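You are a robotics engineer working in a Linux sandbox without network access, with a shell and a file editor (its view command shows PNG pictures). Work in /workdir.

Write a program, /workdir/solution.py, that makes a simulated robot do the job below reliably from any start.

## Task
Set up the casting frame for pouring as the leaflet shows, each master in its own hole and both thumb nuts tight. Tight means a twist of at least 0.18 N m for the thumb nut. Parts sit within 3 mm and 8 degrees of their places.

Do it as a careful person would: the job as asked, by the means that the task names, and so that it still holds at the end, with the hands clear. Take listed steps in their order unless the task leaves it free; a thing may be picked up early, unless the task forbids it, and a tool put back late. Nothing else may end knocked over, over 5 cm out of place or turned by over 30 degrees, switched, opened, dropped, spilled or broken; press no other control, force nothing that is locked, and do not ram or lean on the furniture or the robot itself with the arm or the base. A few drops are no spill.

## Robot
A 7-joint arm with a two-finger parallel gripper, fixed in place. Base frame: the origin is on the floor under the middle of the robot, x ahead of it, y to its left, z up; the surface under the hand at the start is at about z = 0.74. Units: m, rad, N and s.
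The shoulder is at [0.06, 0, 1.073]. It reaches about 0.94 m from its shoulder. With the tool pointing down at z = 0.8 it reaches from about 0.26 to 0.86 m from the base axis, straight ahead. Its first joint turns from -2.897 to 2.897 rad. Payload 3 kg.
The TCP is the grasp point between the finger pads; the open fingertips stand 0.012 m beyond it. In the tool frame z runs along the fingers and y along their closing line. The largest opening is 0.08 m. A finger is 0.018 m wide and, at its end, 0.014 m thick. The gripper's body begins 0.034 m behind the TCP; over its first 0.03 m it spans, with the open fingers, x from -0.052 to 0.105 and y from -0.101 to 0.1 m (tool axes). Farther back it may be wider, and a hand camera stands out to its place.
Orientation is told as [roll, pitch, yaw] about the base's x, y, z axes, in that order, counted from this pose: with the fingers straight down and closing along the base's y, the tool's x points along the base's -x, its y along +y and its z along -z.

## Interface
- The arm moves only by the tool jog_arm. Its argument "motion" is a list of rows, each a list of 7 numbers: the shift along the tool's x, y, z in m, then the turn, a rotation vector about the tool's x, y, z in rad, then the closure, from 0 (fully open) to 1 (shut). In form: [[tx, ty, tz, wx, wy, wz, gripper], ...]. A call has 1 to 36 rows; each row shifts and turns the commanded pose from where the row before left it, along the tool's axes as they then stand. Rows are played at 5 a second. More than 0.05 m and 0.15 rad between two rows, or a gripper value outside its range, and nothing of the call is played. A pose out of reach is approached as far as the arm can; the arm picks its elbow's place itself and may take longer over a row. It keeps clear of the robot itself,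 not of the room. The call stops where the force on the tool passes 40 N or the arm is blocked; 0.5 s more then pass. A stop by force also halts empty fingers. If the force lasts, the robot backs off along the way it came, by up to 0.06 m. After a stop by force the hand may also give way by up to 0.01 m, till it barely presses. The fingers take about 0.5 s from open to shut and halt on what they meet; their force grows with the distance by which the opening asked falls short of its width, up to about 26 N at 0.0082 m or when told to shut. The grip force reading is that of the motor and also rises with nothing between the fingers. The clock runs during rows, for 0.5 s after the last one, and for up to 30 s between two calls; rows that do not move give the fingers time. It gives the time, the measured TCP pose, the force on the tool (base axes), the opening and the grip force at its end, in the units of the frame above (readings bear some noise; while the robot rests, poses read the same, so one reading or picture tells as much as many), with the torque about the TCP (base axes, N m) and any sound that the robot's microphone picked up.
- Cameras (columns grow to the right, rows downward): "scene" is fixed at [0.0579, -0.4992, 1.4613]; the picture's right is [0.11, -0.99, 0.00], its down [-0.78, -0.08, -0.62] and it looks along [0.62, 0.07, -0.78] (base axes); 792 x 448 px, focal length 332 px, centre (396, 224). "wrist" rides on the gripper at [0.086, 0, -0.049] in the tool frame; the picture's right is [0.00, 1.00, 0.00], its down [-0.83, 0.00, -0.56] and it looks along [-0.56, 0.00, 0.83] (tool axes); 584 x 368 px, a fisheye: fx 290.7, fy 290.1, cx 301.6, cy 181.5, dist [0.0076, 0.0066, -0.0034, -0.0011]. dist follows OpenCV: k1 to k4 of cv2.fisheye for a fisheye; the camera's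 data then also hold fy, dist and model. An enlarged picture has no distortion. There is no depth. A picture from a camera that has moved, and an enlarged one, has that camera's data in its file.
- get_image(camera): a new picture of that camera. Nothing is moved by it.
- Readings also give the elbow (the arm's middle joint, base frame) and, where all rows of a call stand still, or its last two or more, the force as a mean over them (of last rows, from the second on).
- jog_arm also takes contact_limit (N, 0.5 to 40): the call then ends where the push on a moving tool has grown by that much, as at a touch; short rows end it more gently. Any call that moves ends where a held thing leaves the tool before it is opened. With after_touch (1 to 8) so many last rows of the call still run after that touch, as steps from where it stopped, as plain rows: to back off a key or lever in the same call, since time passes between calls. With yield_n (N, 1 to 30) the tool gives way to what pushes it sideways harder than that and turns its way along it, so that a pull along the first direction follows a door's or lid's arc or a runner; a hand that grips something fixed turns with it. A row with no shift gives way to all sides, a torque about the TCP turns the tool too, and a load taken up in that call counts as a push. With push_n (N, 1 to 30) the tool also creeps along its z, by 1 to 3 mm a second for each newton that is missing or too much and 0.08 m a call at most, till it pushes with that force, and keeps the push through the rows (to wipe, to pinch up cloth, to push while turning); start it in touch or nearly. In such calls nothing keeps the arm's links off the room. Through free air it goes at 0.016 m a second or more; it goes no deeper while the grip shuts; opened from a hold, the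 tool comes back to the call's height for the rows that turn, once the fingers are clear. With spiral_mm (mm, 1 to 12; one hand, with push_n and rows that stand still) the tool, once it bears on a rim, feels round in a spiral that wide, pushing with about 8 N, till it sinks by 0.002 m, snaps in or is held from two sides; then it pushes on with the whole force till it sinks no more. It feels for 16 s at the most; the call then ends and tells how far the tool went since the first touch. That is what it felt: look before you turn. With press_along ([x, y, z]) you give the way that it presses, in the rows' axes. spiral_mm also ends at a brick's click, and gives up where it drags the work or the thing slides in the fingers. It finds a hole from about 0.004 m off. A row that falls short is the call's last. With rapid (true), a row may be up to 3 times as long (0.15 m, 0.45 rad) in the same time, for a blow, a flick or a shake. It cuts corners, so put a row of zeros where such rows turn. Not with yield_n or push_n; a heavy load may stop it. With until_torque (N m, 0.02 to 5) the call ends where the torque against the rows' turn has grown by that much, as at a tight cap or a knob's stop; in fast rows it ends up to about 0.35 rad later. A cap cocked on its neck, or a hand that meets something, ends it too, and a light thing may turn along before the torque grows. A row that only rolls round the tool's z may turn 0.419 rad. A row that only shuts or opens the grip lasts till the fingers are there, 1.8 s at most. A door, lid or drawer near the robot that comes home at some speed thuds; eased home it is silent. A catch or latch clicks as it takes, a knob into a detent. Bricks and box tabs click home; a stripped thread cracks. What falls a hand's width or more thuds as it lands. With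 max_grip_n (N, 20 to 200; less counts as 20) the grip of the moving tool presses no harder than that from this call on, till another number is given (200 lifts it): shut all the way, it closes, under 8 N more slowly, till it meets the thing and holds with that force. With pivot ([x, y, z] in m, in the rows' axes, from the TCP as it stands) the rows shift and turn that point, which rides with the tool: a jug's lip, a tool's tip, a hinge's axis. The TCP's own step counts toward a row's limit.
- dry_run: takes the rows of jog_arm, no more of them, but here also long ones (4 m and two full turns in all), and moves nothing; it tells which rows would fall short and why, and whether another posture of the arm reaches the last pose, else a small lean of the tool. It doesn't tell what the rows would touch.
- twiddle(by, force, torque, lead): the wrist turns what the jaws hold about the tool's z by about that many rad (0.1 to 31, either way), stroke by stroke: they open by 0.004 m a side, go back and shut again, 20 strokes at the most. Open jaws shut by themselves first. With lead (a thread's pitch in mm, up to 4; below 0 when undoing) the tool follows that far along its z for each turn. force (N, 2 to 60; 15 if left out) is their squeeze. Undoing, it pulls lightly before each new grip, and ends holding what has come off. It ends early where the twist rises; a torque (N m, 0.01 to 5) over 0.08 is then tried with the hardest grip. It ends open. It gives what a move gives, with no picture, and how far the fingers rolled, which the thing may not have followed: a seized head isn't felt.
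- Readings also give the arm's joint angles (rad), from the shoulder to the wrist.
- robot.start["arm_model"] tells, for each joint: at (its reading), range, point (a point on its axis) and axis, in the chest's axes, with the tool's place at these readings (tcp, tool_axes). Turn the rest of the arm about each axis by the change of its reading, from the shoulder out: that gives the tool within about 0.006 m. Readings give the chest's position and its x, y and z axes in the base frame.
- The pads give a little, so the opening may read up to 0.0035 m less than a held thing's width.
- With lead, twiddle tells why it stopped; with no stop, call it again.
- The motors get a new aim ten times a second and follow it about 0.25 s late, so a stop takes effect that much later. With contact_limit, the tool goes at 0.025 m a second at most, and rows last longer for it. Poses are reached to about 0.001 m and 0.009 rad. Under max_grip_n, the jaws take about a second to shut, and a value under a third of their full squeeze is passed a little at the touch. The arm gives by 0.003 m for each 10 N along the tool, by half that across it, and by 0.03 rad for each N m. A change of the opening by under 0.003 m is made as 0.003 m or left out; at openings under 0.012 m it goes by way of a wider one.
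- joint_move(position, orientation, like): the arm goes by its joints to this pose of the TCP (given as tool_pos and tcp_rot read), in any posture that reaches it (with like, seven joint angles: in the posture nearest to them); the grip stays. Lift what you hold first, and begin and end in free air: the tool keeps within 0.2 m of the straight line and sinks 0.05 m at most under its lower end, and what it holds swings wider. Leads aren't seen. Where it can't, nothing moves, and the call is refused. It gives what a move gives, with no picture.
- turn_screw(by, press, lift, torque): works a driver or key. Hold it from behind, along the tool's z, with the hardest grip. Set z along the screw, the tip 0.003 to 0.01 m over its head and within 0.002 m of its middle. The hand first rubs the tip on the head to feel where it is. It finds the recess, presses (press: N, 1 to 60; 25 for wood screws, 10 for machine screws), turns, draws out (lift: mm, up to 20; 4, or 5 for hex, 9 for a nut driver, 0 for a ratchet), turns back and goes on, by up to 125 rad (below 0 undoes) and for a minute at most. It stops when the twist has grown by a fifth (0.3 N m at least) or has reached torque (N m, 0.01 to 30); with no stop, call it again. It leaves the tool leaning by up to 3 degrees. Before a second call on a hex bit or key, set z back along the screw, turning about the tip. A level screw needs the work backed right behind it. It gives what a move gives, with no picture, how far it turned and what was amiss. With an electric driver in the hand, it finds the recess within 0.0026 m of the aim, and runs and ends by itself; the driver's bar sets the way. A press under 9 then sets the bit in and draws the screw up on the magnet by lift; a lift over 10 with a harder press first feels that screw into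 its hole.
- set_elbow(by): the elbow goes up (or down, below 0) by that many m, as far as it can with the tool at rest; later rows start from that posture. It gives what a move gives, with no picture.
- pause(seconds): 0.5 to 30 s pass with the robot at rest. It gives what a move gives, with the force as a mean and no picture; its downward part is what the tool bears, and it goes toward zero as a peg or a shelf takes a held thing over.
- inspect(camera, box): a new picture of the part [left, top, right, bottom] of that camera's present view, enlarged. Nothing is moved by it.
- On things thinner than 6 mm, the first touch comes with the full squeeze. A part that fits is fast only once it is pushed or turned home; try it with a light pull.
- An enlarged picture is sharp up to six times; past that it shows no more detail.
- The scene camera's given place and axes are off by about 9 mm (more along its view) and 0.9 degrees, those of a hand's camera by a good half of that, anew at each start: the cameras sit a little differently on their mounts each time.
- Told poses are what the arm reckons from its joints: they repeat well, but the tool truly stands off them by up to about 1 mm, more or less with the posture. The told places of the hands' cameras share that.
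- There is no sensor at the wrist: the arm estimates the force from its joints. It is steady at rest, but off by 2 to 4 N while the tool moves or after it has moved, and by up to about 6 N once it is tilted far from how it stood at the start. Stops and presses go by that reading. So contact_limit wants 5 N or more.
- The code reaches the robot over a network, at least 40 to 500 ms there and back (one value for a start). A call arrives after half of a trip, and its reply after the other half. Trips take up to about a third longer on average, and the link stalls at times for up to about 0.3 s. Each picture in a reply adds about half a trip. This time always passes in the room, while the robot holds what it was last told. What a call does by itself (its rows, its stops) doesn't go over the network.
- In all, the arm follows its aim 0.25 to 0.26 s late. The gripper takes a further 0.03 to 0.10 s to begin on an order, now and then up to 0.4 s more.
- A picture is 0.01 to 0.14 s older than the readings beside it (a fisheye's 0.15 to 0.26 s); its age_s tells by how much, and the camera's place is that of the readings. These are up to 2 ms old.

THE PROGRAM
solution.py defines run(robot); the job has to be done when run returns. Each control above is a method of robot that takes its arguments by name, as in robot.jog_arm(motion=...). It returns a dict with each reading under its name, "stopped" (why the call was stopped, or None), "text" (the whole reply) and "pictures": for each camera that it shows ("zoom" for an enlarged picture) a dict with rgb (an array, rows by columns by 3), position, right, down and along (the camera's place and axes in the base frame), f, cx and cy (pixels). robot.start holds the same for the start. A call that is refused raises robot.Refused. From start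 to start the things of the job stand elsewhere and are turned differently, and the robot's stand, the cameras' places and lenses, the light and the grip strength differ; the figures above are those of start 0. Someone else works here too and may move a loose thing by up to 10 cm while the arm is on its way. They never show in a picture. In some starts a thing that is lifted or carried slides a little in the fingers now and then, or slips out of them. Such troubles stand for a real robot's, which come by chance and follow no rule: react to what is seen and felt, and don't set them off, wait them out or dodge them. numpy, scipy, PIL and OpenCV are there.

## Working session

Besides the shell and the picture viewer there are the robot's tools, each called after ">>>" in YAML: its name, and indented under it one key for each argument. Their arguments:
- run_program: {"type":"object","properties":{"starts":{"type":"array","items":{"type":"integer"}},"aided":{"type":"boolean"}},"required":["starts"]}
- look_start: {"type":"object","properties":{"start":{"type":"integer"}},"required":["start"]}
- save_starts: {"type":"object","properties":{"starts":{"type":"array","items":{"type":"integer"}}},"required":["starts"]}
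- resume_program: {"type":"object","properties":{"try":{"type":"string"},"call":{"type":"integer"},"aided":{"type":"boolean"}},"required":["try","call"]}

Start 0 reads:
time_s: 0.0
tool_pos: [0.5368, -0.0124, 1.0272]
tcp_rot: [0.0, 0.0, 0.0]
force: [0.0, 0.0, 0.0]
wrist_torque: [0.0, 0.0, 0.0]
width: 0.0801
finger_force: 0.0
joint angles: [-0.012, -0.157, -0.014, 2.37, -0.002, 0.929, -0.024]
elbow: [0.092, -0.0009, 1.3981]
chest position: [0.0001, 0.0, 1.073]
chest axes: [[1.0, 0.0, 0.0], [0.0, 1.0, 0.0], [0.0, 0.0, 1.0]]
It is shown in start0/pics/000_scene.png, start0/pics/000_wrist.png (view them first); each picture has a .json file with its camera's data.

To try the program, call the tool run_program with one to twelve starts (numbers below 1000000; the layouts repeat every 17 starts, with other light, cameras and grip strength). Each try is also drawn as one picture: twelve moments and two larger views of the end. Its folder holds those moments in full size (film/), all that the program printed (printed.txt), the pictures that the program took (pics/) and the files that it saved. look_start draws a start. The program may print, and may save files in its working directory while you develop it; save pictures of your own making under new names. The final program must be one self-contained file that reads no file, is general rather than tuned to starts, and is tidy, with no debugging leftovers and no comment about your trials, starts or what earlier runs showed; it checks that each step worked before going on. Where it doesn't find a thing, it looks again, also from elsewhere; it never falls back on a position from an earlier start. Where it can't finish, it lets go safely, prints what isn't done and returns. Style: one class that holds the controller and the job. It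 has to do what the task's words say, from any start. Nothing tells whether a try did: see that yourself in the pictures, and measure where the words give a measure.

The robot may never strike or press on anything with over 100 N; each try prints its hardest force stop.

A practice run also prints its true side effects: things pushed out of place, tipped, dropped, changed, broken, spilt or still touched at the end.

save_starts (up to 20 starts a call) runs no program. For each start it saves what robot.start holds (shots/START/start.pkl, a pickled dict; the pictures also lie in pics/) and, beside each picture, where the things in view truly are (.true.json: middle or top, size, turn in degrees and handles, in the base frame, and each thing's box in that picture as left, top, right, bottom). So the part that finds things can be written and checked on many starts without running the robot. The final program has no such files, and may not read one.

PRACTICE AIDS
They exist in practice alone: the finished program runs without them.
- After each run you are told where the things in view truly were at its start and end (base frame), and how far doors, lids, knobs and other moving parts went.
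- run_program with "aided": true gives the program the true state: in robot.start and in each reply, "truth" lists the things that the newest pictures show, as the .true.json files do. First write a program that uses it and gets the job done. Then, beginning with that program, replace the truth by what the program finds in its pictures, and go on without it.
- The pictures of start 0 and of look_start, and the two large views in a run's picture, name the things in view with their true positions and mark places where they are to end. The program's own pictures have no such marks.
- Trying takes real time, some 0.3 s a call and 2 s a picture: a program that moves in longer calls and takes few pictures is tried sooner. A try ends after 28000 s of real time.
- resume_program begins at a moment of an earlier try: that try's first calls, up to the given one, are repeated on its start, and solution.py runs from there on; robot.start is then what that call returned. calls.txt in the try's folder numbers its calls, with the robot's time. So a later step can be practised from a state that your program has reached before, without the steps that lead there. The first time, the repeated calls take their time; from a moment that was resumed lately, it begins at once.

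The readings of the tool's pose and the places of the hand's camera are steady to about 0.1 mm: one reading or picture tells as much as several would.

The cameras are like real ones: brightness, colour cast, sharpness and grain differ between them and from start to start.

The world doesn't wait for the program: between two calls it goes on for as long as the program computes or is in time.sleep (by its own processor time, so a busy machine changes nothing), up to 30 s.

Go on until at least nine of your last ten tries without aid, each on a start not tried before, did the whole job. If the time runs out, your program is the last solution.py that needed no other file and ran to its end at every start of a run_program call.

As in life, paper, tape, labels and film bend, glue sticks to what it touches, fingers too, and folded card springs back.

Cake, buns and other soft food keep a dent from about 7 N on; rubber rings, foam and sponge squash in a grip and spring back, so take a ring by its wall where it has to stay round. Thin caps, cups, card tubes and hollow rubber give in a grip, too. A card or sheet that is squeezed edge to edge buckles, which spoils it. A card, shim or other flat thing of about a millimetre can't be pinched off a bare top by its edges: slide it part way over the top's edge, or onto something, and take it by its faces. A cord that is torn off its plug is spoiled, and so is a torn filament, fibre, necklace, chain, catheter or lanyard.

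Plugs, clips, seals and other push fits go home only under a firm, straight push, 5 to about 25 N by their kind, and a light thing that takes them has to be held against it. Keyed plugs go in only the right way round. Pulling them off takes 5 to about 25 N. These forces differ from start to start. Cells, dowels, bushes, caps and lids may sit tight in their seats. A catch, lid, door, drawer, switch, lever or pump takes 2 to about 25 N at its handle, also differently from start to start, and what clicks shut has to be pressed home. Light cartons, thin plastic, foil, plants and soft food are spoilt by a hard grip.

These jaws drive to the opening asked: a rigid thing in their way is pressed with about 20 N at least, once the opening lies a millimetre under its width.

```bash
cd /workdir; ls -laR . | head -50; cat start0/pics/*.json; nproc; free -g; python3 -c "import cv2, scipy, numpy; print(cv2.__version__, scipy.__version__, numpy.__version__)"; pip list 2>/dev/null
```

```text
.:
total 16
drwxr-xr-x  4 agent agent 4096 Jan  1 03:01 .
drwxr-xr-x 22 root  root  4096 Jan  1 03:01 ..
drwxr-xr-x  2 agent agent 4096 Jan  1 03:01 pics
drwxr-xr-x  3 agent agent 4096 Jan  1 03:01 start0

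./pics:
total 8
drwxr-xr-x 2 agent agent 4096 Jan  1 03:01 .
drwxr-xr-x 4 agent agent 4096 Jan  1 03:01 ..

./start0:
total 12
drwxr-xr-x 3 agent agent 4096 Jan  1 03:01 .
drwxr-xr-x 4 agent agent 4096 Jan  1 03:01 ..
drwxr-xr-x 2 agent agent 4096 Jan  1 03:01 pics

./start0/pics:
total 860
drwxr-xr-x 2 agent agent   4096 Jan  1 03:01 .
drwxr-xr-x 3 agent agent   4096 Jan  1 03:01 ..
-rw-r--r-- 1 agent agent    196 Jan  1  1970 000_scene.json
-rw-r--r-- 1 agent agent 510396 Jan  1  1970 000_scene.png
-rw-r--r-- 1 agent agent    274 Jan  1  1970 000_wrist.json
-rw-r--r-- 1 agent agent 348679 Jan  1  1970 000_wrist.png
{"position": [0.0579, -0.4992, 1.4613], "right": [0.107, -0.9943, 0.0], "down": [-0.7801, -0.0839, -0.62], "along": [0.6165, 0.0663, -0.7846], "f": 332.0, "cx": 396.0, "cy": 224.0, "age_s": 0.092}{"position": [0.4515, -0.0121, 1.0758], "right": [0.0003, 1.0, -0.0007], "down": [0.8276, 0.0001, 0.5613], "along": [0.5613, -0.0007, -0.8276], "f": 290.7, "cx": 301.6, "cy": 181.5, "fy": 290.1, "dist": [0.0076, 0.0066, -0.0034, -0.0011], "model": "fisheye", "age_s": 0.231}2
               total        used        free      shared  buff/cache   available
Mem:               3           0           3           0           0           3
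Swap:              0           0           0
4.12.0 1.16.1 2.3.5
```

View /workdir/start0/pics/000_scene.png

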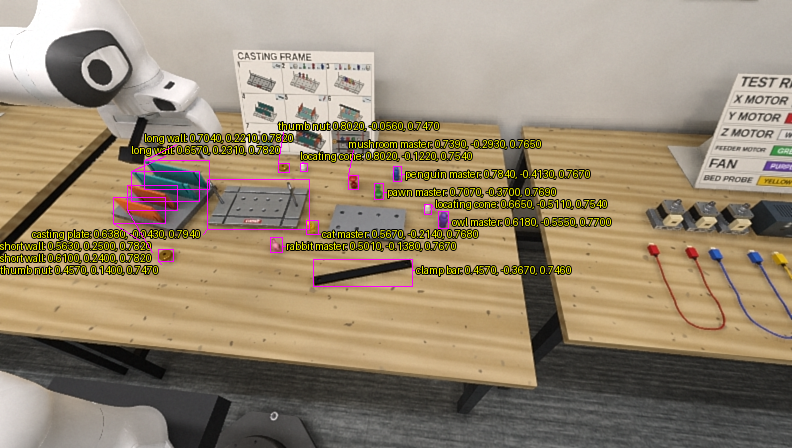

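View /workdir/start0/pics/000_wrist.png

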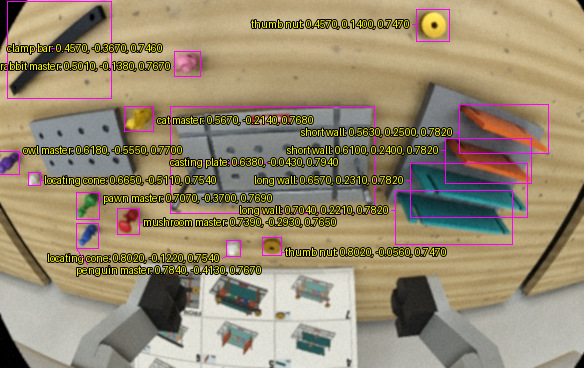

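>>> save_starts:
  starts: [0,1,2,3,4,5,6,7,8,9,10,11,12,13,14,15,16]

```text
shots/0: start.pkl, pics/000_scene.true.json, pics/000_wrist.true.json
shots/1: start.pkl, pics/000_scene.true.json, pics/000_wrist.true.json
shots/2: start.pkl, pics/000_scene.true.json, pics/000_wrist.true.json
shots/3: start.pkl, pics/000_scene.true.json, pics/000_wrist.true.json
shots/4: start.pkl, pics/000_scene.true.json, pics/000_wrist.true.json
shots/5: start.pkl, pics/000_scene.true.json, pics/000_wrist.true.json
shots/6: start.pkl, pics/000_scene.true.json, pics/000_wrist.true.json
shots/7: start.pkl, pics/000_scene.true.json, pics/000_wrist.true.json
shots/8: start.pkl, pics/000_scene.true.json, pics/000_wrist.true.json
shots/9: start.pkl, pics/000_scene.true.json, pics/000_wrist.true.json
shots/10: start.pkl, pics/000_scene.true.json, pics/000_wrist.true.json
shots/11: start.pkl, pics/000_scene.true.json, pics/000_wrist.true.json
shots/12: start.pkl, pics/000_scene.true.json, pics/000_wrist.true.json
shots/13: start.pkl, pics/000_scene.true.json, pics/000_wrist.true.json
shots/14: start.pkl, pics/000_scene.true.json, pics/000_wrist.true.json
shots/15: start.pkl, pics/000_scene.true.json, pics/000_wrist.true.json
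shots/16: start.pkl, pics/000_scene.true.json, pics/000_wrist.true.json
```

>>> look_start:
  start: 1

```text
time_s: 0.0
tool_pos: [0.4706, 0.2852, 1.0954]
tcp_rot: [0.0, 0.0, 0.0]
force: [0.0, 0.0, 0.0]
wrist_torque: [0.0, 0.0, 0.0]
width: 0.0799
finger_force: 0.1
joint angles: [0.578, -0.161, 0.028, 2.189, 0.005, 1.114, 0.604]
elbow: [0.0849, 0.019, 1.398]
chest position: [0.0, 0.0001, 1.0729]
chest axes: [[1.0, 0.0, 0.0], [0.0, 1.0, 0.0], [0.0, 0.0, 1.0]]
pictures: runs/002_start1/pics/000_scene.png, runs/002_start1/pics/000_wrist.png
```

```bash
cd /workdir; cat shots/0/pics/000_scene.true.json; echo; python3 -c "
import pickle
d=pickle.load(open('shots/0/start.pkl','rb'))
for k,v in d.items():
    if k=='pictures':
        for c,p in v.items(): print(c,{a:(b if a!='rgb' else b.shape) for a,b in p.items()})
    else: print(k,repr(v))
"
```

```text
{"time_s": 0.0, "things": [{"name": "casting plate", "centre": [0.638, -0.043, 0.794], "size": [0.244, 0.14, 0.107], "yaw": -88.0, "tilt": 0, "foot_top_z": [0.74, 0.847], "box": [207, 179, 309, 229]}, {"name": "locating cone", "centre": [0.802, -0.122, 0.754], "size": [0.02, 0.02, 0.028], "yaw": 135.0, "tilt": 0, "foot_top_z": [0.74, 0.768], "box": [300, 163, 307, 171]}, {"name": "owl master", "centre": [0.618, -0.555, 0.77], "size": [0.027, 0.023, 0.059], "yaw": 51.0, "tilt": 0, "foot_top_z": [0.74, 0.799], "box": [438, 211, 448, 228]}, {"name": "cat master", "centre": [0.567, -0.214, 0.768], "size": [0.024, 0.023, 0.056], "yaw": -113.0, "tilt": 0, "foot_top_z": [0.74, 0.796], "box": [306, 220, 318, 234]}, {"name": "rabbit master", "centre": [0.501, -0.138, 0.767], "size": [0.02, 0.027, 0.053], "yaw": 132.0, "tilt": 0, "foot_top_z": [0.74, 0.793], "box": [270, 237, 282, 252]}, {"name": "penguin master", "centre": [0.784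, -0.413, 0.767], "size": [0.031, 0.027, 0.054], "yaw": -34.0, "tilt": 0, "foot_top_z": [0.74, 0.794], "box": [393, 166, 401, 181]}, {"name": "mushroom master", "centre": [0.739, -0.293, 0.765], "size": [0.027, 0.026, 0.049], "yaw": -140.0, "tilt": 0, "foot_top_z": [0.74, 0.789], "box": [348, 175, 358, 189]}, {"name": "pawn master", "centre": [0.707, -0.37, 0.769], "size": [0.025, 0.025, 0.059], "yaw": -22.0, "tilt": 0, "foot_top_z": [0.74, 0.799], "box": [374, 183, 383, 199]}, {"name": "locating cone", "centre": [0.665, -0.511, 0.754], "size": [0.02, 0.02, 0.028], "yaw": 177.0, "tilt": 0, "foot_top_z": [0.74, 0.768], "box": [424, 204, 431, 214]}, {"name": "long wall", "centre": [0.657, 0.231, 0.782], "size": [0.19, 0.006, 0.072], "yaw": -101.0, "tilt": 0, "foot_top_z": [0.746, 0.818], "box": [131, 171, 199, 201]}, {"name": "short wall", "centre": [0.563, 0.25, 0.782], "size": [0.122, 0.006, 0.072], "yaw": -101.0, "tilt": 0, "foot_top_z": [0.746, 0.818], "box": [113, 197, 165, 223]}, {"name": "long wall", "centre": [0.704, 0.221, 0.782], "size": [0.19, 0.006, 0.072], "yaw": -101.0, "tilt": 0, "foot_top_z": [0.746, 0.818], "box": [144, 160, 209, 189]}, {"name": "short wall", "centre": [0.61, 0.24, 0.782], "size": [0.122, 0.006, 0.072], "yaw": -101.0, "tilt": 0, "foot_top_z": [0.746, 0.818], "box": [127, 185, 177, 210]}, {"name": "clamp bar", "centre": [0.457, -0.367, 0.746], "size": [0.238, 0.02, 0.012], "yaw": 107.0, "tilt": 0, "foot_top_z": [0.74, 0.752], "box": [313, 259, 412, 286]}, {"name": "thumb nut", "centre": [0.457, 0.14, 0.747], "size": [0.03, 0.03, 0.014], "yaw": 84.0, "tilt": 0, "foot_top_z": [0.74, 0.754], "box": [158, 249, 173, 261]}, {"name": "thumb nut", "centre": [0.802, -0.056, 0.747], "size": [0.03, 0.03, 0.014], "yaw": 137.0, "tilt": 0, "foot_top_z":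 [0.74, 0.754], "box": [278, 163, 289, 172]}]}
stopped None
text 'time_s: 0.0\ntool_pos: [0.5368, -0.0124, 1.0272]\ntcp_rot: [0.0, 0.0, 0.0]\nforce: [0.0, 0.0, 0.0]\nwrist_torque: [0.0, 0.0, 0.0]\nwidth: 0.0801\nfinger_force: 0.0\njoint angles: [-0.012, -0.157, -0.014, 2.37, -0.002, 0.929, -0.024]\nelbow: [0.092, -0.0009, 1.3981]\nchest position: [0.0001, 0.0, 1.073]\nchest axes: [[1.0, 0.0, 0.0], [0.0, 1.0, 0.0], [0.0, 0.0, 1.0]]'
time_s 0.0
tool_pos [0.5368, -0.0124, 1.0272]
tcp_rot [0.0, 0.0, 0.0]
force [0.0, 0.0, 0.0]
wrist_torque [0.0, 0.0, 0.0]
width 0.0801
finger_force 0.0
joint angles [-0.012, -0.157, -0.014, 2.37, -0.002, 0.929, -0.024]
elbow [0.092, -0.0009, 1.3981]
chest position [0.0001, 0.0, 1.073]
chest axes [[1.0, 0.0, 0.0], [0.0, 1.0, 0.0], [0.0, 0.0, 1.0]]
scene {'position': array([ 0.0579, -0.4992,  1.4613]), 'right': array([ 0.107 , -0.9943,  0.    ]), 'down': array([-0.7801, -0.0839, -0.62  ]), 'along': array([ 0.6165,  0.0663, -0.7846]), 'f': 332.0, 'cx': 396.0, 'cy': 224.0, 'age_s': 0.092, 'rgb': (448, 792, 3)}
wrist {'position': array([ 0.4515, -0.0121,  1.0758]), 'right': array([ 3.e-04,  1.e+00, -7.e-04]), 'down': array([8.276e-01, 1.000e-04, 5.613e-01]), 'along': array([ 5.613e-01, -7.000e-04, -8.276e-01]), 'f': 290.7, 'cx': 301.6, 'cy': 181.5, 'fy': 290.1, 'dist': array([ 0.0076,  0.0066, -0.0034, -0.0011]), 'model': 'fisheye', 'age_s': 0.231, 'rgb': (368, 584, 3)}
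arm_model {'at': [-0.01222, -0.15708, -0.01344, 2.37016, -0.00244, 0.92834, -0.02443], 'range': [[-2.86234, 2.86234], [-1.72788, 1.72788], [-2.86234, 2.86234], [0.10472, 3.03687], [-2.86234, 2.86234], [-0.57596, 3.12414], [-3.64774, 2.07694]], 'point': [[0.06, 0.0, 0.0], [0.06, 0.0, 0.0], [0.0106, 0.0006, 0.3121], [0.092, -0.0015, 0.325], [0.4488, -0.0103, 0.161], [0.4488, -0.0103, 0.161], [0.5368, -0.0124, 0.0541]], 'axis': [[0.0, 0.0, 1.0], [0.0122, 0.9999, 0.0], [-0.1565, 0.0019, 0.9877], [0.0255, 0.9997, 0.0021], [0.8005, -0.0192, -0.5991], [0.0241, 0.9997, 0.0002], [0.0002, 0.0002, -1.0]], 'slides': [False, False, False, False, False, False, False], 'tcp': [0.5368, -0.0123, -0.0459], 'tool_axes': [[-1.0, -0.0003, -0.0002], [-0.0003, 1.0, 0.0002], [0.0002, 0.0002, -1.0]]}
```

View /workdir/runs/002_start1/pics/000_scene.png

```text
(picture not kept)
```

View /workdir/runs/002_start1/pics/000_wrist.png

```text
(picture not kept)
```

```bash
cd /workdir; cat > solution.py <<'EOF'
import numpy as np, pickle
def run(robot):
    r = robot.inspect(camera="scene", box=[225,45,385,165])
    print(r["text"]); print({k:(v if k!='rgb' else v.shape) for k,v in r["pictures"]["zoom"].items()})
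    r = robot.inspect(camera="scene", box=[200,170,320,240])
    r = robot.inspect(camera="scene", box=[105,150,225,235])
    r = robot.inspect(camera="scene", box=[320,155,460,240])
    r = robot.inspect(camera="wrist", box=[160,95,390,225])
    print(r["text"]); print({k:(v if k!='rgb' else v.shape) for k,v in r["pictures"]["zoom"].items()})
    r = robot.inspect(camera="wrist", box=[130,260,370,368])
    print([m for m in dir(robot) if not m.startswith('_')])
EOF
python3 - <<'EOF'
import pickle, cv2, numpy as np
ims=[];ims2=[]
for s in range(17):
    d=pickle.load(open(f'/workdir/shots/{s}/start.pkl','rb'))
    ims.append(d['pictures']['scene']['rgb'][...,::-1]); ims2.append(d['pictures']['wrist']['rgb'][...,::-1])
    print(s,d['tool_pos'],d['tcp_rot'],d['pictures']['scene']['position'],d['pictures']['scene']['f'],d['chest position'],d['pictures']['wrist']['f'])
ims.append(ims[0]*0);ims2.append(ims2[0]*0)
for k in range(3):
    cv2.imwrite(f'/workdir/m{k}.png',np.vstack([np.hstack(ims[6*k+2*j:6*k+2*j+2]) for j in range(3)]))
EOF
```

```text
0 [0.5368, -0.0124, 1.0272] [0.0, 0.0, 0.0] [ 0.0579 -0.4992  1.4613] 332.0 [0.0001, 0.0, 1.073] 290.7
1 [0.4706, 0.2852, 1.0954] [0.0, 0.0, 0.0] [ 0.2266 -0.4933  1.4626] 294.6 [0.0, 0.0001, 1.0729] 290.7
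2 [0.3849, 0.3027, 1.0558] [0.0, 0.002, -0.001] [ 0.0583 -0.4965  1.4622] 330.1 [0.0001, -0.0002, 1.073] 290.7
3 [0.4085, -0.0315, 1.0952] [0.0, 0.0, 0.0] [0.2291 0.6454 1.3035] 278.3 [0.0001, -0.0001, 1.073] 290.7
4 [0.4092, -0.2601, 1.0804] [0.0, 0.0, -0.002] [0.0506 0.4915 1.4618] 311.2 [-0.0, -0.0, 1.073] 290.7
5 [0.4755, -0.1796, 1.0957] [0.0, -0.002, -0.002] [ 0.2272 -0.4933  1.303 ] 285.2 [-0.0001, -0.0, 1.0731] 290.7
6 [0.3727, -0.3101, 1.1055] [-0.002, 0.0, 0.002] [0.225  0.4907 1.3041] 348.4 [0.0001, 0.0002, 1.073] 290.7
7 [0.4008, 0.0905, 1.1253] [0.0, 0.0, 0.0] [ 0.4074 -0.4947  1.3023] 240.2 [0.0, 0.0001, 1.073] 290.7
8 [0.3078, 0.4677, 1.1057] [0.0, 0.0, 0.0] [0.3993 0.6479 1.4586] 269.9 [-0.0, -0.0001, 1.0729] 290.7
9 [0.479, 0.1832, 1.026] [0.0, 0.0, 0.0] [ 0.058  -0.495   1.3027] 288.4 [-0.0001, 0.0, 1.073] 290.7
10 [0.4303, 0.1551, 1.0523] [0.0, 0.0, 0.0] [ 0.2289 -0.6445  1.4639] 340.1 [-0.0, 0.0001, 1.0729] 290.7
11 [0.388, 0.1334, 1.0723] [0.0, 0.0, -0.002] [ 0.3997 -0.4923  1.4611] 287.6 [0.0001, 0.0, 1.073] 290.7
12 [0.4819, -0.0539, 1.0455] [0.0, 0.002, -0.002] [0.2259 0.6398 1.3064] 301.6 [-0.0001, 0.0001, 1.0731] 290.7
13 [0.4262, -0.2073, 1.1038] [0.0, 0.0, -0.002] [ 0.4059 -0.643   1.4603] 353.1 [-0.0002, -0.0001, 1.0729] 290.7
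14 [0.4795, 0.0401, 1.1314] [0.0, -0.001, 0.0] [ 0.2295 -0.6434  1.3058] 280.1 [-0.0001, -0.0, 1.0728] 290.7
15 [0.4793, 0.1014, 1.0365] [0.0, 0.0, 0.0] [ 0.0567 -0.6444  1.462 ] 361.0 [-0.0002, -0.0002, 1.073] 290.7
16 [0.3842, 0.0082, 1.1319] [0.0, -0.002, 0.002] [0.398  0.6437 1.4603] 251.4 [0.0001, 0.0002, 1.0731] 290.7
```

>>> run_program:
  starts: [0]

```text
start 0: the program ran to its end; ended at 1 s after 6 calls; force stops 0; side effects: none; picture: runs/003_start0/film.png
truly, at the start (base frame, m): casting plate middle [0.638, -0.043, 0.794], turned -88.0 degrees; locating cone middle [0.802, -0.122, 0.754], turned 135.0 degrees; owl master middle [0.618, -0.555, 0.77], turned 51.0 degrees; cat master middle [0.567, -0.214, 0.768], turned -113.0 degrees; rabbit master middle [0.501, -0.138, 0.767], turned 132.0 degrees; penguin master middle [0.784, -0.413, 0.767], turned -34.0 degrees; mushroom master middle [0.739, -0.293, 0.765], turned -140.0 degrees; pawn master middle [0.707, -0.37, 0.769], turned -22.0 degrees; locating cone middle [0.665, -0.511, 0.754], turned 177.0 degrees; long wall middle [0.657, 0.231, 0.782], turned -101.0 degrees; short wall middle [0.563, 0.25, 0.782], turned -101.0 degrees; long wall middle [0.704, 0.221, 0.782], turned -101.0 degrees; short wall middle [0.61, 0.24, 0.782], turned -101.0 degrees; clamp bar middle [0.457, -0.367, 0.746], turned 107.0 degrees; thumb nut middle [0.457, 0.14, 0.747], turned 84.0 degrees; thumb nut middle [0.802, -0.056, 0.747], turned 137.0 degrees
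truly, at the end (base frame, m): casting plate middle [0.638, -0.043, 0.794], turned -88.0 degrees; locating cone middle [0.802, -0.122, 0.754], turned 135.0 degrees; owl master middle [0.618, -0.555, 0.77], turned 51.0 degrees; cat master middle [0.567, -0.214, 0.768], turned -113.0 degrees; rabbit master middle [0.501, -0.138, 0.767], turned 132.0 degrees; penguin master middle [0.784, -0.413, 0.767], turned -34.0 degrees; mushroom master middle [0.739, -0.293, 0.765], turned -140.0 degrees; pawn master middle [0.707, -0.37, 0.769], turned -22.0 degrees; locating cone middle [0.665, -0.511, 0.754], turned 177.0 degrees; long wall middle [0.657, 0.231, 0.782], turned -101.0 degrees; short wall middle [0.563, 0.25, 0.782], turned -101.0 degrees; long wall middle [0.704, 0.221, 0.782], turned -101.0 degrees; short wall middle [0.61, 0.24, 0.782], turned -101.0 degrees; clamp bar middle [0.457, -0.367, 0.746], turned 107.0 degrees; thumb nut middle [0.457, 0.14, 0.747], turned 84.0 degrees; thumb nut middle [0.802, -0.056, 0.747], turned 137.0 degrees
3.73 times; it has an f, cx and cy of its own
{'position': array([ 0.0579, -0.4992,  1.4613]), 'right': array([ 0.107 , -0.9943,  0.    ]), 'down': array([-0.7801, -0.0839, -0.62  ]), 'along': array([ 0.6165,  0.0663, -0.7846]), 'f': 1239.5, 'cx': 735.7, 'cy': 668.3, 'age_s': 0.119, 'rgb': (448, 792, 3)}
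2.31 times; it has an f, cx and cy of its own
{'position': array([ 0.4515, -0.0122,  1.0757]), 'right': array([ 5.e-04,  1.e+00, -8.e-04]), 'down': array([0.8278, 0.    , 0.561 ]), 'along': array([ 0.561 , -0.001 , -0.8278]), 'f': 671.7, 'cx': 366.5, 'cy': 349.0, 'age_s': 0.24, 'rgb': (584, 584, 3)}
['Refused', 'start']
```

```bash
cd /workdir; ls -R runs/003_start0; cat runs/003_start0/calls.txt; cat runs/003_start0/printed.txt
```

```text
runs/003_start0:
calls.txt
film
film.png
pics
printed.txt
solution.py

runs/003_start0/film:
00_0s.png
01_0s.png
02_0s.png
03_0s.png
04_0s.png
05_0s.png
06_1s.png
07_1s.png
08_1s.png
09_1s.png
10_1s.png
11_1s.png

runs/003_start0/pics:
000_scene.json
000_scene.png
000_wrist.json
000_wrist.png
001_zoom.json
001_zoom.png
002_zoom.json
002_zoom.png
003_zoom.json
003_zoom.png
004_zoom.json
004_zoom.png
005_zoom.json
005_zoom.png
006_zoom.json
006_zoom.png
1 0.1 s inspect
2 0.1 s inspect
3 0.2 s inspect
4 0.3 s inspect
5 0.4 s inspect
6 0.5 s inspect
3.73 times; it has an f, cx and cy of its own
{'position': array([ 0.0579, -0.4992,  1.4613]), 'right': array([ 0.107 , -0.9943,  0.    ]), 'down': array([-0.7801, -0.0839, -0.62  ]), 'along': array([ 0.6165,  0.0663, -0.7846]), 'f': 1239.5, 'cx': 735.7, 'cy': 668.3, 'age_s': 0.119, 'rgb': (448, 792, 3)}
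2.31 times; it has an f, cx and cy of its own
{'position': array([ 0.4515, -0.0122,  1.0757]), 'right': array([ 5.e-04,  1.e+00, -8.e-04]), 'down': array([0.8278, 0.    , 0.561 ]), 'along': array([ 0.561 , -0.001 , -0.8278]), 'f': 671.7, 'cx': 366.5, 'cy': 349.0, 'age_s': 0.24, 'rgb': (584, 584, 3)}
['Refused', 'start']
```

View /workdir/runs/003_start0/film.png

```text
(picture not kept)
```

View /workdir/m0.png

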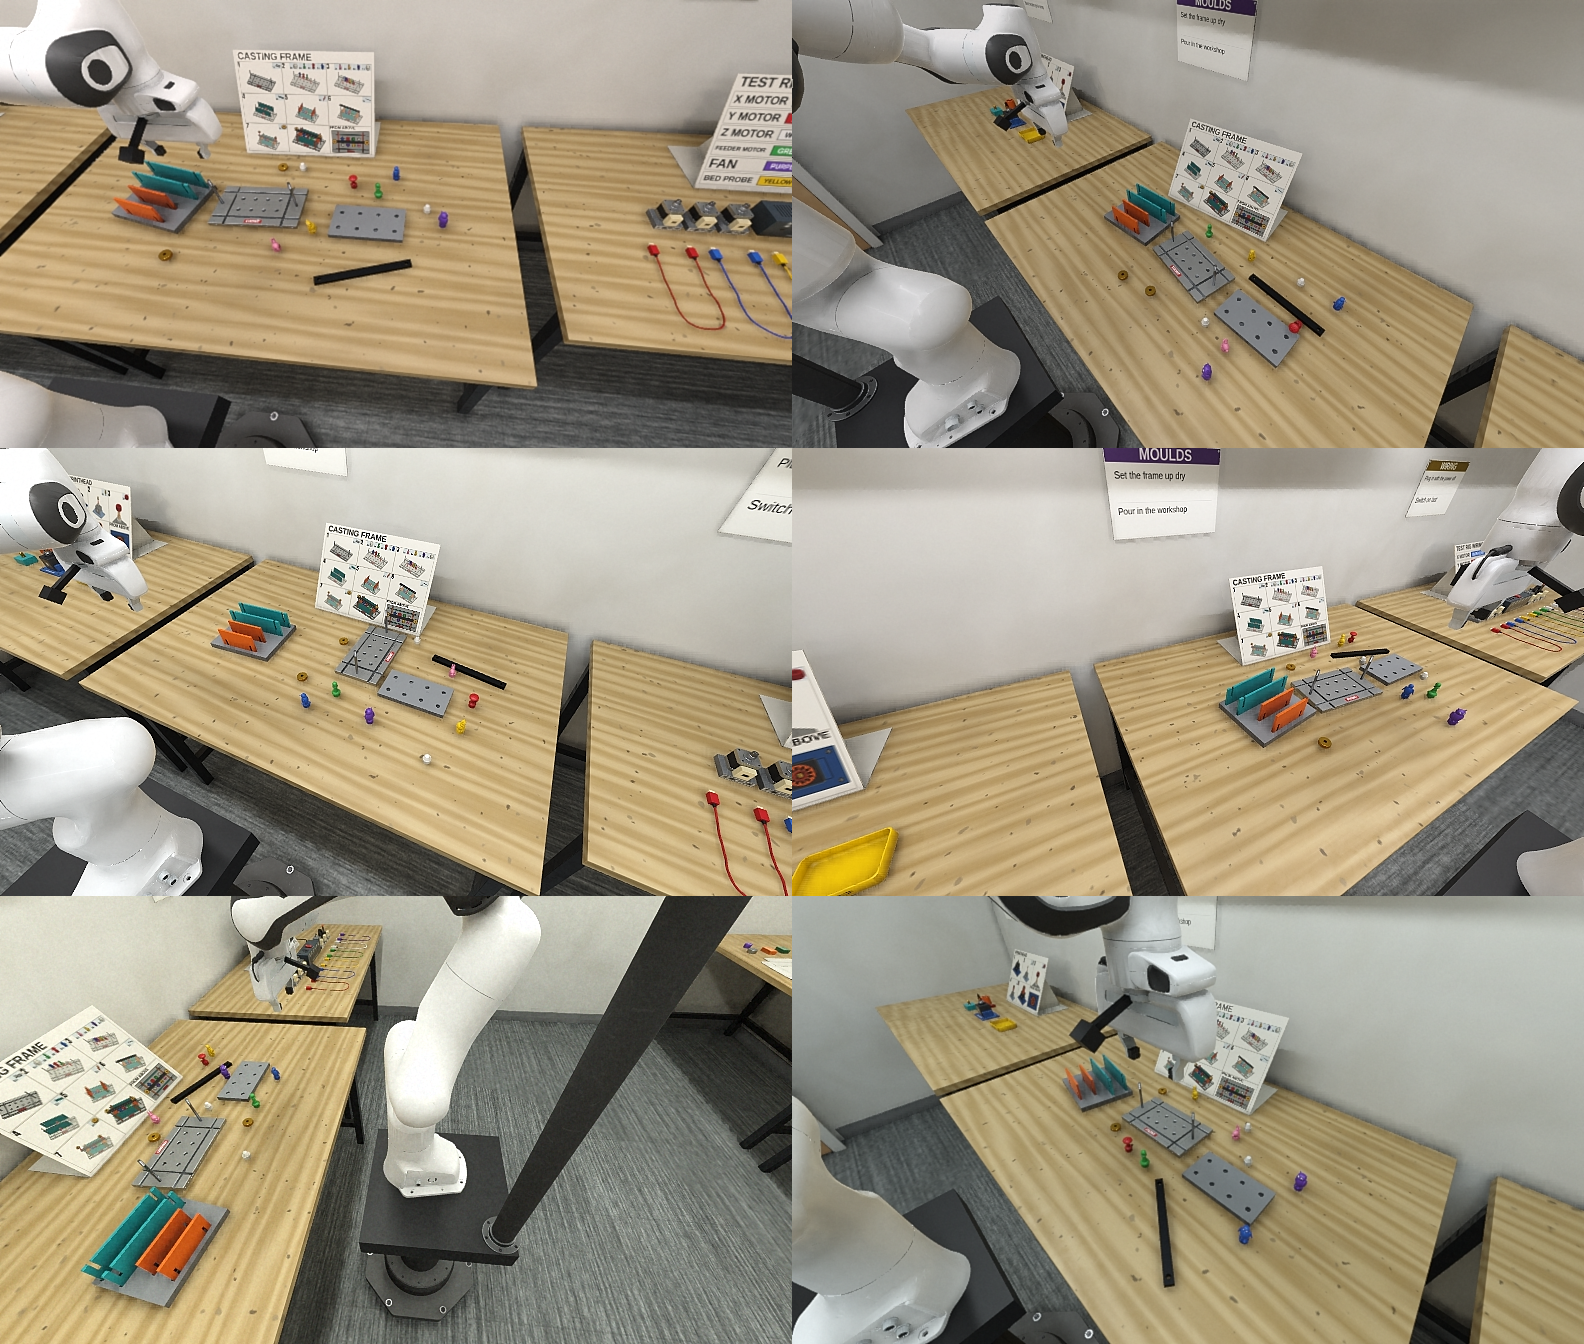

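View /workdir/runs/003_start0/pics/001_zoom.png

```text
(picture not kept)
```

View /workdir/runs/003_start0/pics/002_zoom.png

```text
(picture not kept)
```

View /workdir/runs/003_start0/pics/003_zoom.png

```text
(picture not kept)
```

View /workdir/runs/003_start0/pics/004_zoom.png

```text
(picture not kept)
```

View /workdir/runs/003_start0/pics/005_zoom.png

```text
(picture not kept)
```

```bash
cd /workdir; python3 - <<'EOF'
import json, numpy as np
for s in range(17):
    T=json.load(open(f'shots/{s}/pics/000_scene.true.json'))['things']
    print(s,len(T),'; '.join(f"{t['name'].replace(' master','').replace('locating ','').replace('casting ','').replace('thumb ','').replace('clamp ','').replace(' wall','')} {t['centre'][0]:.2f},{t['centre'][1]:.2f},{t['foot_top_z'][0]:.3f} {t['yaw']:.0f}"+(f" T{t['tilt']}" if t['tilt'] else '') for t in T))
sz={}
for s in range(17):
    for t in json.load(open(f'shots/{s}/pics/000_scene.true.json'))['things']:
        sz.setdefault(t['name'],set()).add(tuple(t['size']))
print(sz)
EOF
```

```text
0 16 plate 0.64,-0.04,0.740 -88; cone 0.80,-0.12,0.740 135; owl 0.62,-0.56,0.740 51; cat 0.57,-0.21,0.740 -113; rabbit 0.50,-0.14,0.740 132; penguin 0.78,-0.41,0.740 -34; mushroom 0.74,-0.29,0.740 -140; pawn 0.71,-0.37,0.740 -22; cone 0.67,-0.51,0.740 177; long 0.66,0.23,0.746 -101; short 0.56,0.25,0.746 -101; long 0.70,0.22,0.746 -101; short 0.61,0.24,0.746 -101; bar 0.46,-0.37,0.740 107; nut 0.46,0.14,0.740 84; nut 0.80,-0.06,0.740 137
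1 16 plate 0.63,-0.10,0.740 -99; cone 0.81,-0.37,0.740 82; owl 0.42,-0.35,0.740 -140; cat 0.78,-0.21,0.740 -67; rabbit 0.50,-0.34,0.740 150; penguin 0.81,-0.48,0.740 -4; mushroom 0.67,-0.43,0.730 54 T58; pawn 0.76,-0.05,0.740 38; cone 0.52,-0.26,0.740 29; long 0.68,0.18,0.746 -84; short 0.58,0.17,0.746 -84; long 0.73,0.19,0.746 -84; short 0.63,0.18,0.746 -84; bar 0.72,-0.37,0.740 -94; nut 0.48,-0.08,0.740 176; nut 0.45,0.02,0.740 -88
2 16 plate 0.75,-0.12,0.740 0; cone 0.46,-0.41,0.740 -129; owl 0.51,-0.23,0.740 154; cat 0.58,-0.46,0.740 -13; rabbit 0.76,-0.38,0.740 102; penguin 0.49,-0.04,0.740 -159; mushroom 0.68,-0.47,0.740 -29; pawn 0.56,-0.10,0.740 117; cone 0.87,-0.23,0.740 -2; long 0.69,0.29,0.746 -85; short 0.59,0.28,0.746 -85; long 0.74,0.29,0.746 -85; short 0.64,0.28,0.746 -85; bar 0.80,-0.42,0.740 -98; nut 0.77,-0.00,0.740 -49; nut 0.57,0.03,0.740 -119
3 16 plate 0.61,-0.09,0.740 -95; cone 0.53,-0.41,0.740 168; owl 0.37,-0.26,0.740 -138; cat 0.80,-0.33,0.740 70; rabbit 0.79,-0.17,0.740 171; penguin 0.49,-0.25,0.740 12; mushroom 0.80,-0.39,0.740 -170; pawn 0.46,-0.33,0.740 -146; cone 0.68,-0.30,0.740 116; long 0.66,0.18,0.746 -82; short 0.56,0.17,0.746 -82; long 0.71,0.19,0.746 -82; short 0.61,0.17,0.746 -82; bar 0.72,-0.35,0.740 -107; nut 0.47,0.12,0.740 61; nut 0.76,-0.04,0.740 -89
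4 16 plate 0.70,0.01,0.740 91; cone 0.51,0.01,0.740 -103; owl 0.72,-0.32,0.740 -79; cat 0.84,-0.44,0.740 -147; rabbit 0.84,-0.09,0.740 64; penguin 0.55,-0.33,0.740 179; mushroom 0.84,-0.39,0.740 111; pawn 0.57,-0.19,0.740 -65; cone 0.71,-0.17,0.740 -148; long 0.61,0.26,0.746 -98; short 0.52,0.27,0.746 -98; long 0.66,0.25,0.746 -98; short 0.57,0.27,0.746 -98; bar 0.80,-0.29,0.740 67; nut 0.56,-0.11,0.740 20; nut 0.81,-0.03,0.740 -32
5 16 plate 0.66,0.01,0.740 -90; cone 0.81,-0.18,0.740 -7; owl 0.71,-0.38,0.740 -104; cat 0.82,0.04,0.740 178; rabbit 0.75,-0.17,0.740 79; penguin 0.52,-0.36,0.740 -77; mushroom 0.52,0.01,0.740 -35; pawn 0.52,-0.06,0.740 -99; cone 0.70,-0.25,0.740 -103; long 0.66,0.33,0.746 -103; short 0.57,0.35,0.746 -103; long 0.71,0.32,0.746 -103; short 0.61,0.34,0.746 -103; bar 0.43,-0.22,0.740 52; nut 0.78,0.15,0.740 65; nut 0.55,0.11,0.740 -62
6 16 plate 0.67,-0.07,0.740 -91; cone 0.81,-0.14,0.740 -47; owl 0.49,-0.30,0.740 -96; cat 0.62,-0.53,0.740 -154; rabbit 0.49,-0.46,0.740 81; penguin 0.54,-0.54,0.740 146; mushroom 0.71,-0.45,0.740 -164; pawn 0.81,-0.03,0.740 -141; cone 0.78,-0.47,0.740 102; long 0.69,0.25,0.746 -67; short 0.60,0.21,0.746 -67; long 0.73,0.27,0.746 -67; short 0.64,0.23,0.746 -67; bar 0.80,-0.39,0.740 -80; nut 0.55,-0.12,0.740 -2; nut 0.51,-0.02,0.740 4
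7 16 plate 0.66,-0.21,0.740 -94; cone 0.45,-0.32,0.740 143; owl 0.44,-0.47,0.740 -94; cat 0.47,-0.19,0.740 -139; rabbit 0.81,-0.28,0.740 -177; penguin 0.72,-0.37,0.740 -4; mushroom 0.67,-0.60,0.735 -73 T86; pawn 0.80,-0.13,0.740 -44; cone 0.81,-0.38,0.740 156; long 0.69,0.10,0.746 -125; short 0.61,0.16,0.746 -125; long 0.73,0.07,0.746 -125; short 0.65,0.13,0.746 -125; bar 0.73,-0.53,0.740 -105; nut 0.80,-0.21,0.740 35; nut 0.53,-0.24,0.740 -161
8 16 plate 0.53,0.50,0.740 -42; cone 0.73,0.48,0.740 5; owl 0.91,0.21,0.740 -169; cat 0.48,0.37,0.740 2; rabbit 0.60,0.21,0.732 -4 T99; penguin 0.44,0.21,0.740 160; mushroom 0.51,0.12,0.740 -82; pawn 0.44,0.33,0.740 47; cone 0.61,0.07,0.740 122; long 0.28,0.63,0.746 -77; short 0.19,0.61,0.746 -77; long 0.33,0.64,0.746 -77; short 0.24,0.62,0.746 -77; bar 0.76,0.36,0.740 -56; nut 0.67,0.56,0.740 -135; nut 0.34,0.42,0.740 28
9 16 plate 0.70,-0.13,0.740 -86; cone 0.37,-0.40,0.740 177; owl 0.87,-0.36,0.740 -133; cat 0.41,-0.21,0.740 -53; rabbit 0.56,-0.07,0.740 92; penguin 0.76,-0.45,0.740 -136; mushroom 0.58,-0.17,0.740 -4; pawn 0.53,-0.01,0.740 142; cone 0.39,-0.30,0.740 -155; long 0.74,0.19,0.746 -81; short 0.64,0.18,0.746 -81; long 0.79,0.20,0.746 -81; short 0.69,0.18,0.746 -81; bar 0.71,-0.42,0.740 -90; nut 0.53,-0.25,0.740 -13; nut 0.47,-0.07,0.740 -71
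10 16 plate 0.66,0.01,0.740 -90; cone 0.77,-0.01,0.740 167; owl 0.47,-0.33,0.740 154; cat 0.80,-0.38,0.740 -157; rabbit 0.66,-0.39,0.740 -173; penguin 0.41,-0.11,0.740 104; mushroom 0.71,-0.18,0.740 97; pawn 0.56,0.13,0.740 -100; cone 0.46,-0.06,0.740 -78; long 0.55,0.30,0.746 -89; short 0.46,0.30,0.746 -89; long 0.60,0.30,0.746 -89; short 0.50,0.30,0.746 -89; bar 0.82,-0.29,0.740 -168; nut 0.51,0.04,0.740 -144; nut 0.40,0.05,0.740 -72
11 16 plate 0.65,0.17,0.740 -93; cone 0.59,-0.26,0.740 -68; owl 0.50,-0.07,0.740 154; cat 0.48,-0.13,0.740 126; rabbit 0.80,-0.07,0.740 166; penguin 0.81,0.19,0.740 -168; mushroom 0.84,-0.00,0.740 -6; pawn 0.37,0.05,0.740 99; cone 0.75,0.03,0.740 174; long 0.68,0.45,0.746 -89; short 0.59,0.44,0.746 -89; long 0.73,0.45,0.746 -89; short 0.64,0.45,0.746 -89; bar 0.74,-0.14,0.740 91; nut 0.50,0.02,0.740 -69; nut 0.45,0.27,0.740 123
12 16 plate 0.65,-0.01,0.740 -82; cone 0.53,-0.17,0.740 23; owl 0.44,-0.33,0.740 7; cat 0.82,-0.24,0.740 -14; rabbit 0.75,-0.29,0.740 -142; penguin 0.50,-0.08,0.740 81; mushroom 0.47,-0.25,0.740 -37; pawn 0.45,-0.38,0.740 140; cone 0.83,-0.07,0.740 -94; long 0.62,0.29,0.746 -58; short 0.54,0.24,0.746 -58; long 0.66,0.31,0.746 -58; short 0.58,0.26,0.746 -58; bar 0.85,-0.33,0.740 -6; nut 0.82,0.06,0.740 153; nut 0.71,-0.21,0.740 69
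13 16 plate 0.68,-0.02,0.740 1; cone 0.42,-0.14,0.740 -150; owl 0.48,-0.34,0.740 -102; cat 0.61,-0.16,0.740 109; rabbit 0.69,-0.14,0.740 -5; penguin 0.50,-0.23,0.740 -172; mushroom 0.78,-0.15,0.740 -152; pawn 0.51,-0.01,0.740 36; cone 0.69,-0.18,0.740 125; long 0.71,0.27,0.746 -94; short 0.62,0.27,0.746 -94; long 0.76,0.27,0.746 -94; short 0.66,0.27,0.746 -94; bar 0.81,-0.39,0.740 49; nut 0.53,-0.15,0.740 13; nut 0.78,-0.22,0.740 -70
14 16 plate 0.67,-0.04,0.740 -89; cone 0.78,-0.11,0.740 45; owl 0.80,-0.19,0.740 -37; cat 0.47,-0.14,0.740 74; rabbit 0.54,-0.47,0.740 -61; penguin 0.74,-0.22,0.740 44; mushroom 0.77,-0.28,0.740 -170; pawn 0.68,-0.46,0.740 -173; cone 0.54,-0.15,0.740 -59; long 0.68,0.27,0.746 -119; short 0.59,0.32,0.746 -119; long 0.72,0.24,0.746 -119; short 0.64,0.29,0.746 -119; bar 0.77,-0.43,0.740 -102; nut 0.45,-0.00,0.740 -59; nut 0.45,-0.07,0.740 -58
15 16 plate 0.62,-0.07,0.740 -9; cone 0.41,-0.28,0.740 35; owl 0.55,-0.48,0.740 131; cat 0.60,-0.47,0.740 -30; rabbit 0.44,-0.18,0.740 66; penguin 0.78,-0.24,0.740 106; mushroom 0.79,-0.37,0.740 -153; pawn 0.51,-0.19,0.740 72; cone 0.43,-0.07,0.740 130; long 0.68,0.20,0.746 -74; short 0.59,0.17,0.746 -74; long 0.72,0.21,0.746 -74; short 0.63,0.18,0.746 -74; bar 0.71,-0.33,0.740 -90; nut 0.46,0.07,0.740 -101; nut 0.79,-0.01,0.740 -31
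16 16 plate 0.46,0.54,0.740 -38; cone 0.49,0.30,0.740 -111; owl 0.55,0.14,0.740 -53; cat 0.76,0.39,0.740 173; rabbit 0.60,0.41,0.740 -172; penguin 0.77,0.50,0.740 142; mushroom 0.70,0.13,0.740 176; pawn 0.54,0.62,0.740 -134; cone 0.39,0.33,0.740 -28; long 0.24,0.72,0.746 -39; short 0.18,0.64,0.746 -39; long 0.27,0.76,0.746 -39; short 0.21,0.68,0.746 -39; bar 0.73,0.35,0.740 -45; nut 0.30,0.42,0.740 161; nut 0.41,0.23,0.740 17
{'casting plate': {(0.244, 0.14, 0.107)}, 'locating cone': {(0.02, 0.02, 0.028)}, 'owl master': {(0.027, 0.023, 0.059)}, 'cat master': {(0.024, 0.023, 0.056)}, 'rabbit master': {(0.02, 0.027, 0.053)}, 'penguin master': {(0.031, 0.027, 0.054)}, 'mushroom master': {(0.027, 0.026, 0.049)}, 'pawn master': {(0.025, 0.025, 0.059)}, 'long wall': {(0.19, 0.006, 0.072)}, 'short wall': {(0.122, 0.006, 0.072)}, 'clamp bar': {(0.238, 0.02, 0.012)}, 'thumb nut': {(0.03, 0.03, 0.014)}}
```

```bash
cd /workdir; mkdir -p dev; cat > dev/base.py <<'EOF'
import numpy as np, pickle, time, cv2
from scipy.spatial.transform import Rotation as Rot
R0=np.diag([-1.,1,-1])
def rpy2R(rpy): return Rot.from_euler('xyz',rpy).as_matrix()@R0
def R2rpy(R): return Rot.from_matrix(R@R0).as_euler('xyz')
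def down(yaw,pitch=0,roll=0): return rpy2R([roll,pitch,yaw])
class B:
    def __init__(s,robot):
        s.r=robot; s.last=robot.start; s.g=0; s.n=0
    @property
    def p(s): return np.array(s.last['tool_pos'])
    @property
    def R(s): return rpy2R(s.last['tcp_rot'])
    def rows(s,p,R,step=0.045,astep=0.14,p0=None,R0_=None):
        p0=s.p if p0 is None else p0; Ra=s.R if R0_ is None else R0_
        rv=Rot.from_matrix(Ra.T@R).as_rotvec()
        n=int(max(1,np.ceil(np.linalg.norm(p-p0)/step),np.ceil(np.linalg.norm(rv)/astep)))
        out=[];Rc=Ra
        for i in range(n):
            out.append([*(Rc.T@(p-p0)/n),*(rv/n),s.g]); Rc=Rc@Rot.from_rotvec(rv/n).as_matrix()
        return [[float(x) for x in r] for r in out]
    def go(s,p,R=None,step=0.045,astep=0.14,**kw):
        R=s.R if R is None else R
        rows=s.rows(np.array(p,float),R,step,astep)
        while rows:
            t=time.time()
            s.last=s.r.jog_arm(motion=rows[:36],**kw); rows=rows[36:]
            s.log('go',p,time.time()-t)
        return s.last
    def log(s,*a):
        l=s.last
        print(*a,'->',l['time_s'],l['tool_pos'],l['tcp_rot'],'F',l['force'],'T',l['wrist_torque'],'w',l['width'],l['finger_force'],l['stopped'],list(l.get('pictures',{})))
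    def grip(s,g,**kw):
        s.g=g; s.last=s.r.jog_arm(motion=[[0,0,0,0,0,0,g]],**kw); s.log('grip',g); return s.last
    def zoom(s,box,cam='wrist',name=None):
        r=s.r.inspect(camera=cam,box=[int(b) for b in box]); p=r['pictures']['zoom']
        return p
    def look_at(s,P,dist,yaw,pitch,roll=0):
        R=down(yaw,pitch,roll)
        cam=np.array(P)-dist*(R@np.array([-0.56,0,0.83]))
        return s.go(cam-R@np.array([0.086,0,-0.049]),R)
EOF
cat dev/base.py > solution.py; cat >> solution.py <<'EOF'
def run(robot):
    b=B(robot)
    b.go([0.72,-0.09,1.0],down(0,-0.55))
    print(b.last['text'])
    r=robot.get_image(camera='wrist'); print(r['text']); print(r.keys())
    b.zoom([150,20,450,300])
    b.go([0.72,-0.09,1.0],down(0,-0.55))
    b.go([0.72,-0.09,1.0],down(0,-0.55))
    print(b.last.keys())
EOF
```

```text
(no output)
```

>>> run_program:
  starts: [0]

```text
start 0: the program ran to its end; ended at 4 s after 5 calls; force stops 0; side effects: none; picture: runs/004_start0/film.png
truly, at the start (base frame, m): casting plate middle [0.638, -0.043, 0.794], turned -88.0 degrees; locating cone middle [0.802, -0.122, 0.754], turned 135.0 degrees; owl master middle [0.618, -0.555, 0.77], turned 51.0 degrees; cat master middle [0.567, -0.214, 0.768], turned -113.0 degrees; rabbit master middle [0.501, -0.138, 0.767], turned 132.0 degrees; penguin master middle [0.784, -0.413, 0.767], turned -34.0 degrees; mushroom master middle [0.739, -0.293, 0.765], turned -140.0 degrees; pawn master middle [0.707, -0.37, 0.769], turned -22.0 degrees; locating cone middle [0.665, -0.511, 0.754], turned 177.0 degrees; long wall middle [0.657, 0.231, 0.782], turned -101.0 degrees; short wall middle [0.563, 0.25, 0.782], turned -101.0 degrees; long wall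 middle [0.704, 0.221, 0.782], turned -101.0 degrees; short wall middle [0.61, 0.24, 0.782], turned -101.0 degrees; clamp bar middle [0.457, -0.367, 0.746], turned 107.0 degrees; thumb nut middle [0.457, 0.14, 0.747], turned 84.0 degrees; thumb nut middle [0.802, -0.056, 0.747], turned 137.0 degrees
truly, at the end (base frame, m): casting plate middle [0.638, -0.043, 0.794], turned -88.0 degrees; locating cone middle [0.802, -0.122, 0.754], turned 135.0 degrees; owl master middle [0.618, -0.555, 0.77], turned 51.0 degrees; cat master middle [0.567, -0.214, 0.768], turned -113.0 degrees; rabbit master middle [0.501, -0.138, 0.767], turned 132.0 degrees; penguin master middle [0.784, -0.413, 0.767], turned -34.0 degrees; mushroom master middle [0.739, -0.293, 0.765], turned -140.0 degrees; pawn master middle [0.707, -0.37, 0.769], turned -22.0 degrees; locating cone middle [0.665, -0.511, 0.754], turned 177.0 degrees; long wall middle [0.657, 0.231, 0.782], turned -101.0 degrees; short wall middle [0.563, 0.25, 0.782], turned -101.0 degrees; long wall middle [0.704, 0.221, 0.782], turned -101.0 degrees; short wall middle [0.61, 0.24, 0.782], turned -101.0 degrees; clamp bar middle [0.457, -0.367, 0.746], turned 107.0 degrees; thumb nut middle [0.457, 0.14, 0.747], turned 84.0 degrees; thumb nut middle [0.802, -0.056, 0.747], turned 137.0 degrees
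go [0.72, -0.09, 1.0] 0.687995433807373 -> 1.8 [0.7195, -0.09, 0.9997] [0.0, -0.55, 0.001] F [0.8, 0.4, -1.2] T [-0.11, 0.14, 0.08] w 0.0801 0.1 None []
time_s: 1.8
tool_pos: [0.7195, -0.09, 0.9997]
tcp_rot: [0.0, -0.55, 0.001]
force: [0.8, 0.4, -1.2]
wrist_torque: [-0.11, 0.14, 0.08]
width: 0.0801
finger_force: 0.1
joint angles: [-0.122, 0.264, 0.005, 2.122, 0.284, 0.216, -0.38]
elbow: [0.221, -0.0191, 1.357]
joints allow a turn about the tool's z of: [2.967, -4.189]
chest position: [0.0001, 0.0, 1.073]
chest axes: [[1.0, -0.0001, 0.0], [0.0001, 1.0, 0.0], [0.0, 0.0, 1.0]]
taken
dict_keys(['stopped', 'text', 'taken', 'pictures'])
go [0.72, -0.09, 1.0] 0.3196558952331543 -> 2.8 [0.7207, -0.0894, 0.9997] [0.0, -0.55, 0.001] F [0.5, 0.3, -1.4] T [-0.11, 0.14, 0.06] w 0.0801 0.1 None []
go [0.72, -0.09, 1.0] 0.3109915256500244 -> 3.6 [0.7196, -0.0898, 1.0008] [0.0, -0.55, 0.001] F [0.9, 0.8, -1.5] T [-0.13, 0.15, -0.03] w 0.0801 0.1 None []
dict_keys(['stopped', 'text', 'time_s', 'tool_pos', 'tcp_rot', 'force', 'wrist_torque', 'width', 'finger_force', 'joint angles', 'elbow', "joints allow a turn about the tool's z of", 'chest position', 'chest axes', 'pictures'])
```

```bash
cd /workdir; ls runs/004_start0/pics
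```

```text
000_scene.json
000_scene.png
000_wrist.json
000_wrist.png
002_wrist.json
002_wrist.png
003_zoom.json
003_zoom.png
```

View /workdir/runs/004_start0/pics/001_wrist.png

```text
The path /workdir/runs/004_start0/pics/001_wrist.png does not exist. Please provide a valid path.
```

View /workdir/runs/004_start0/pics/002_wrist.png

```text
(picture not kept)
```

View /workdir/runs/004_start0/pics/003_zoom.png

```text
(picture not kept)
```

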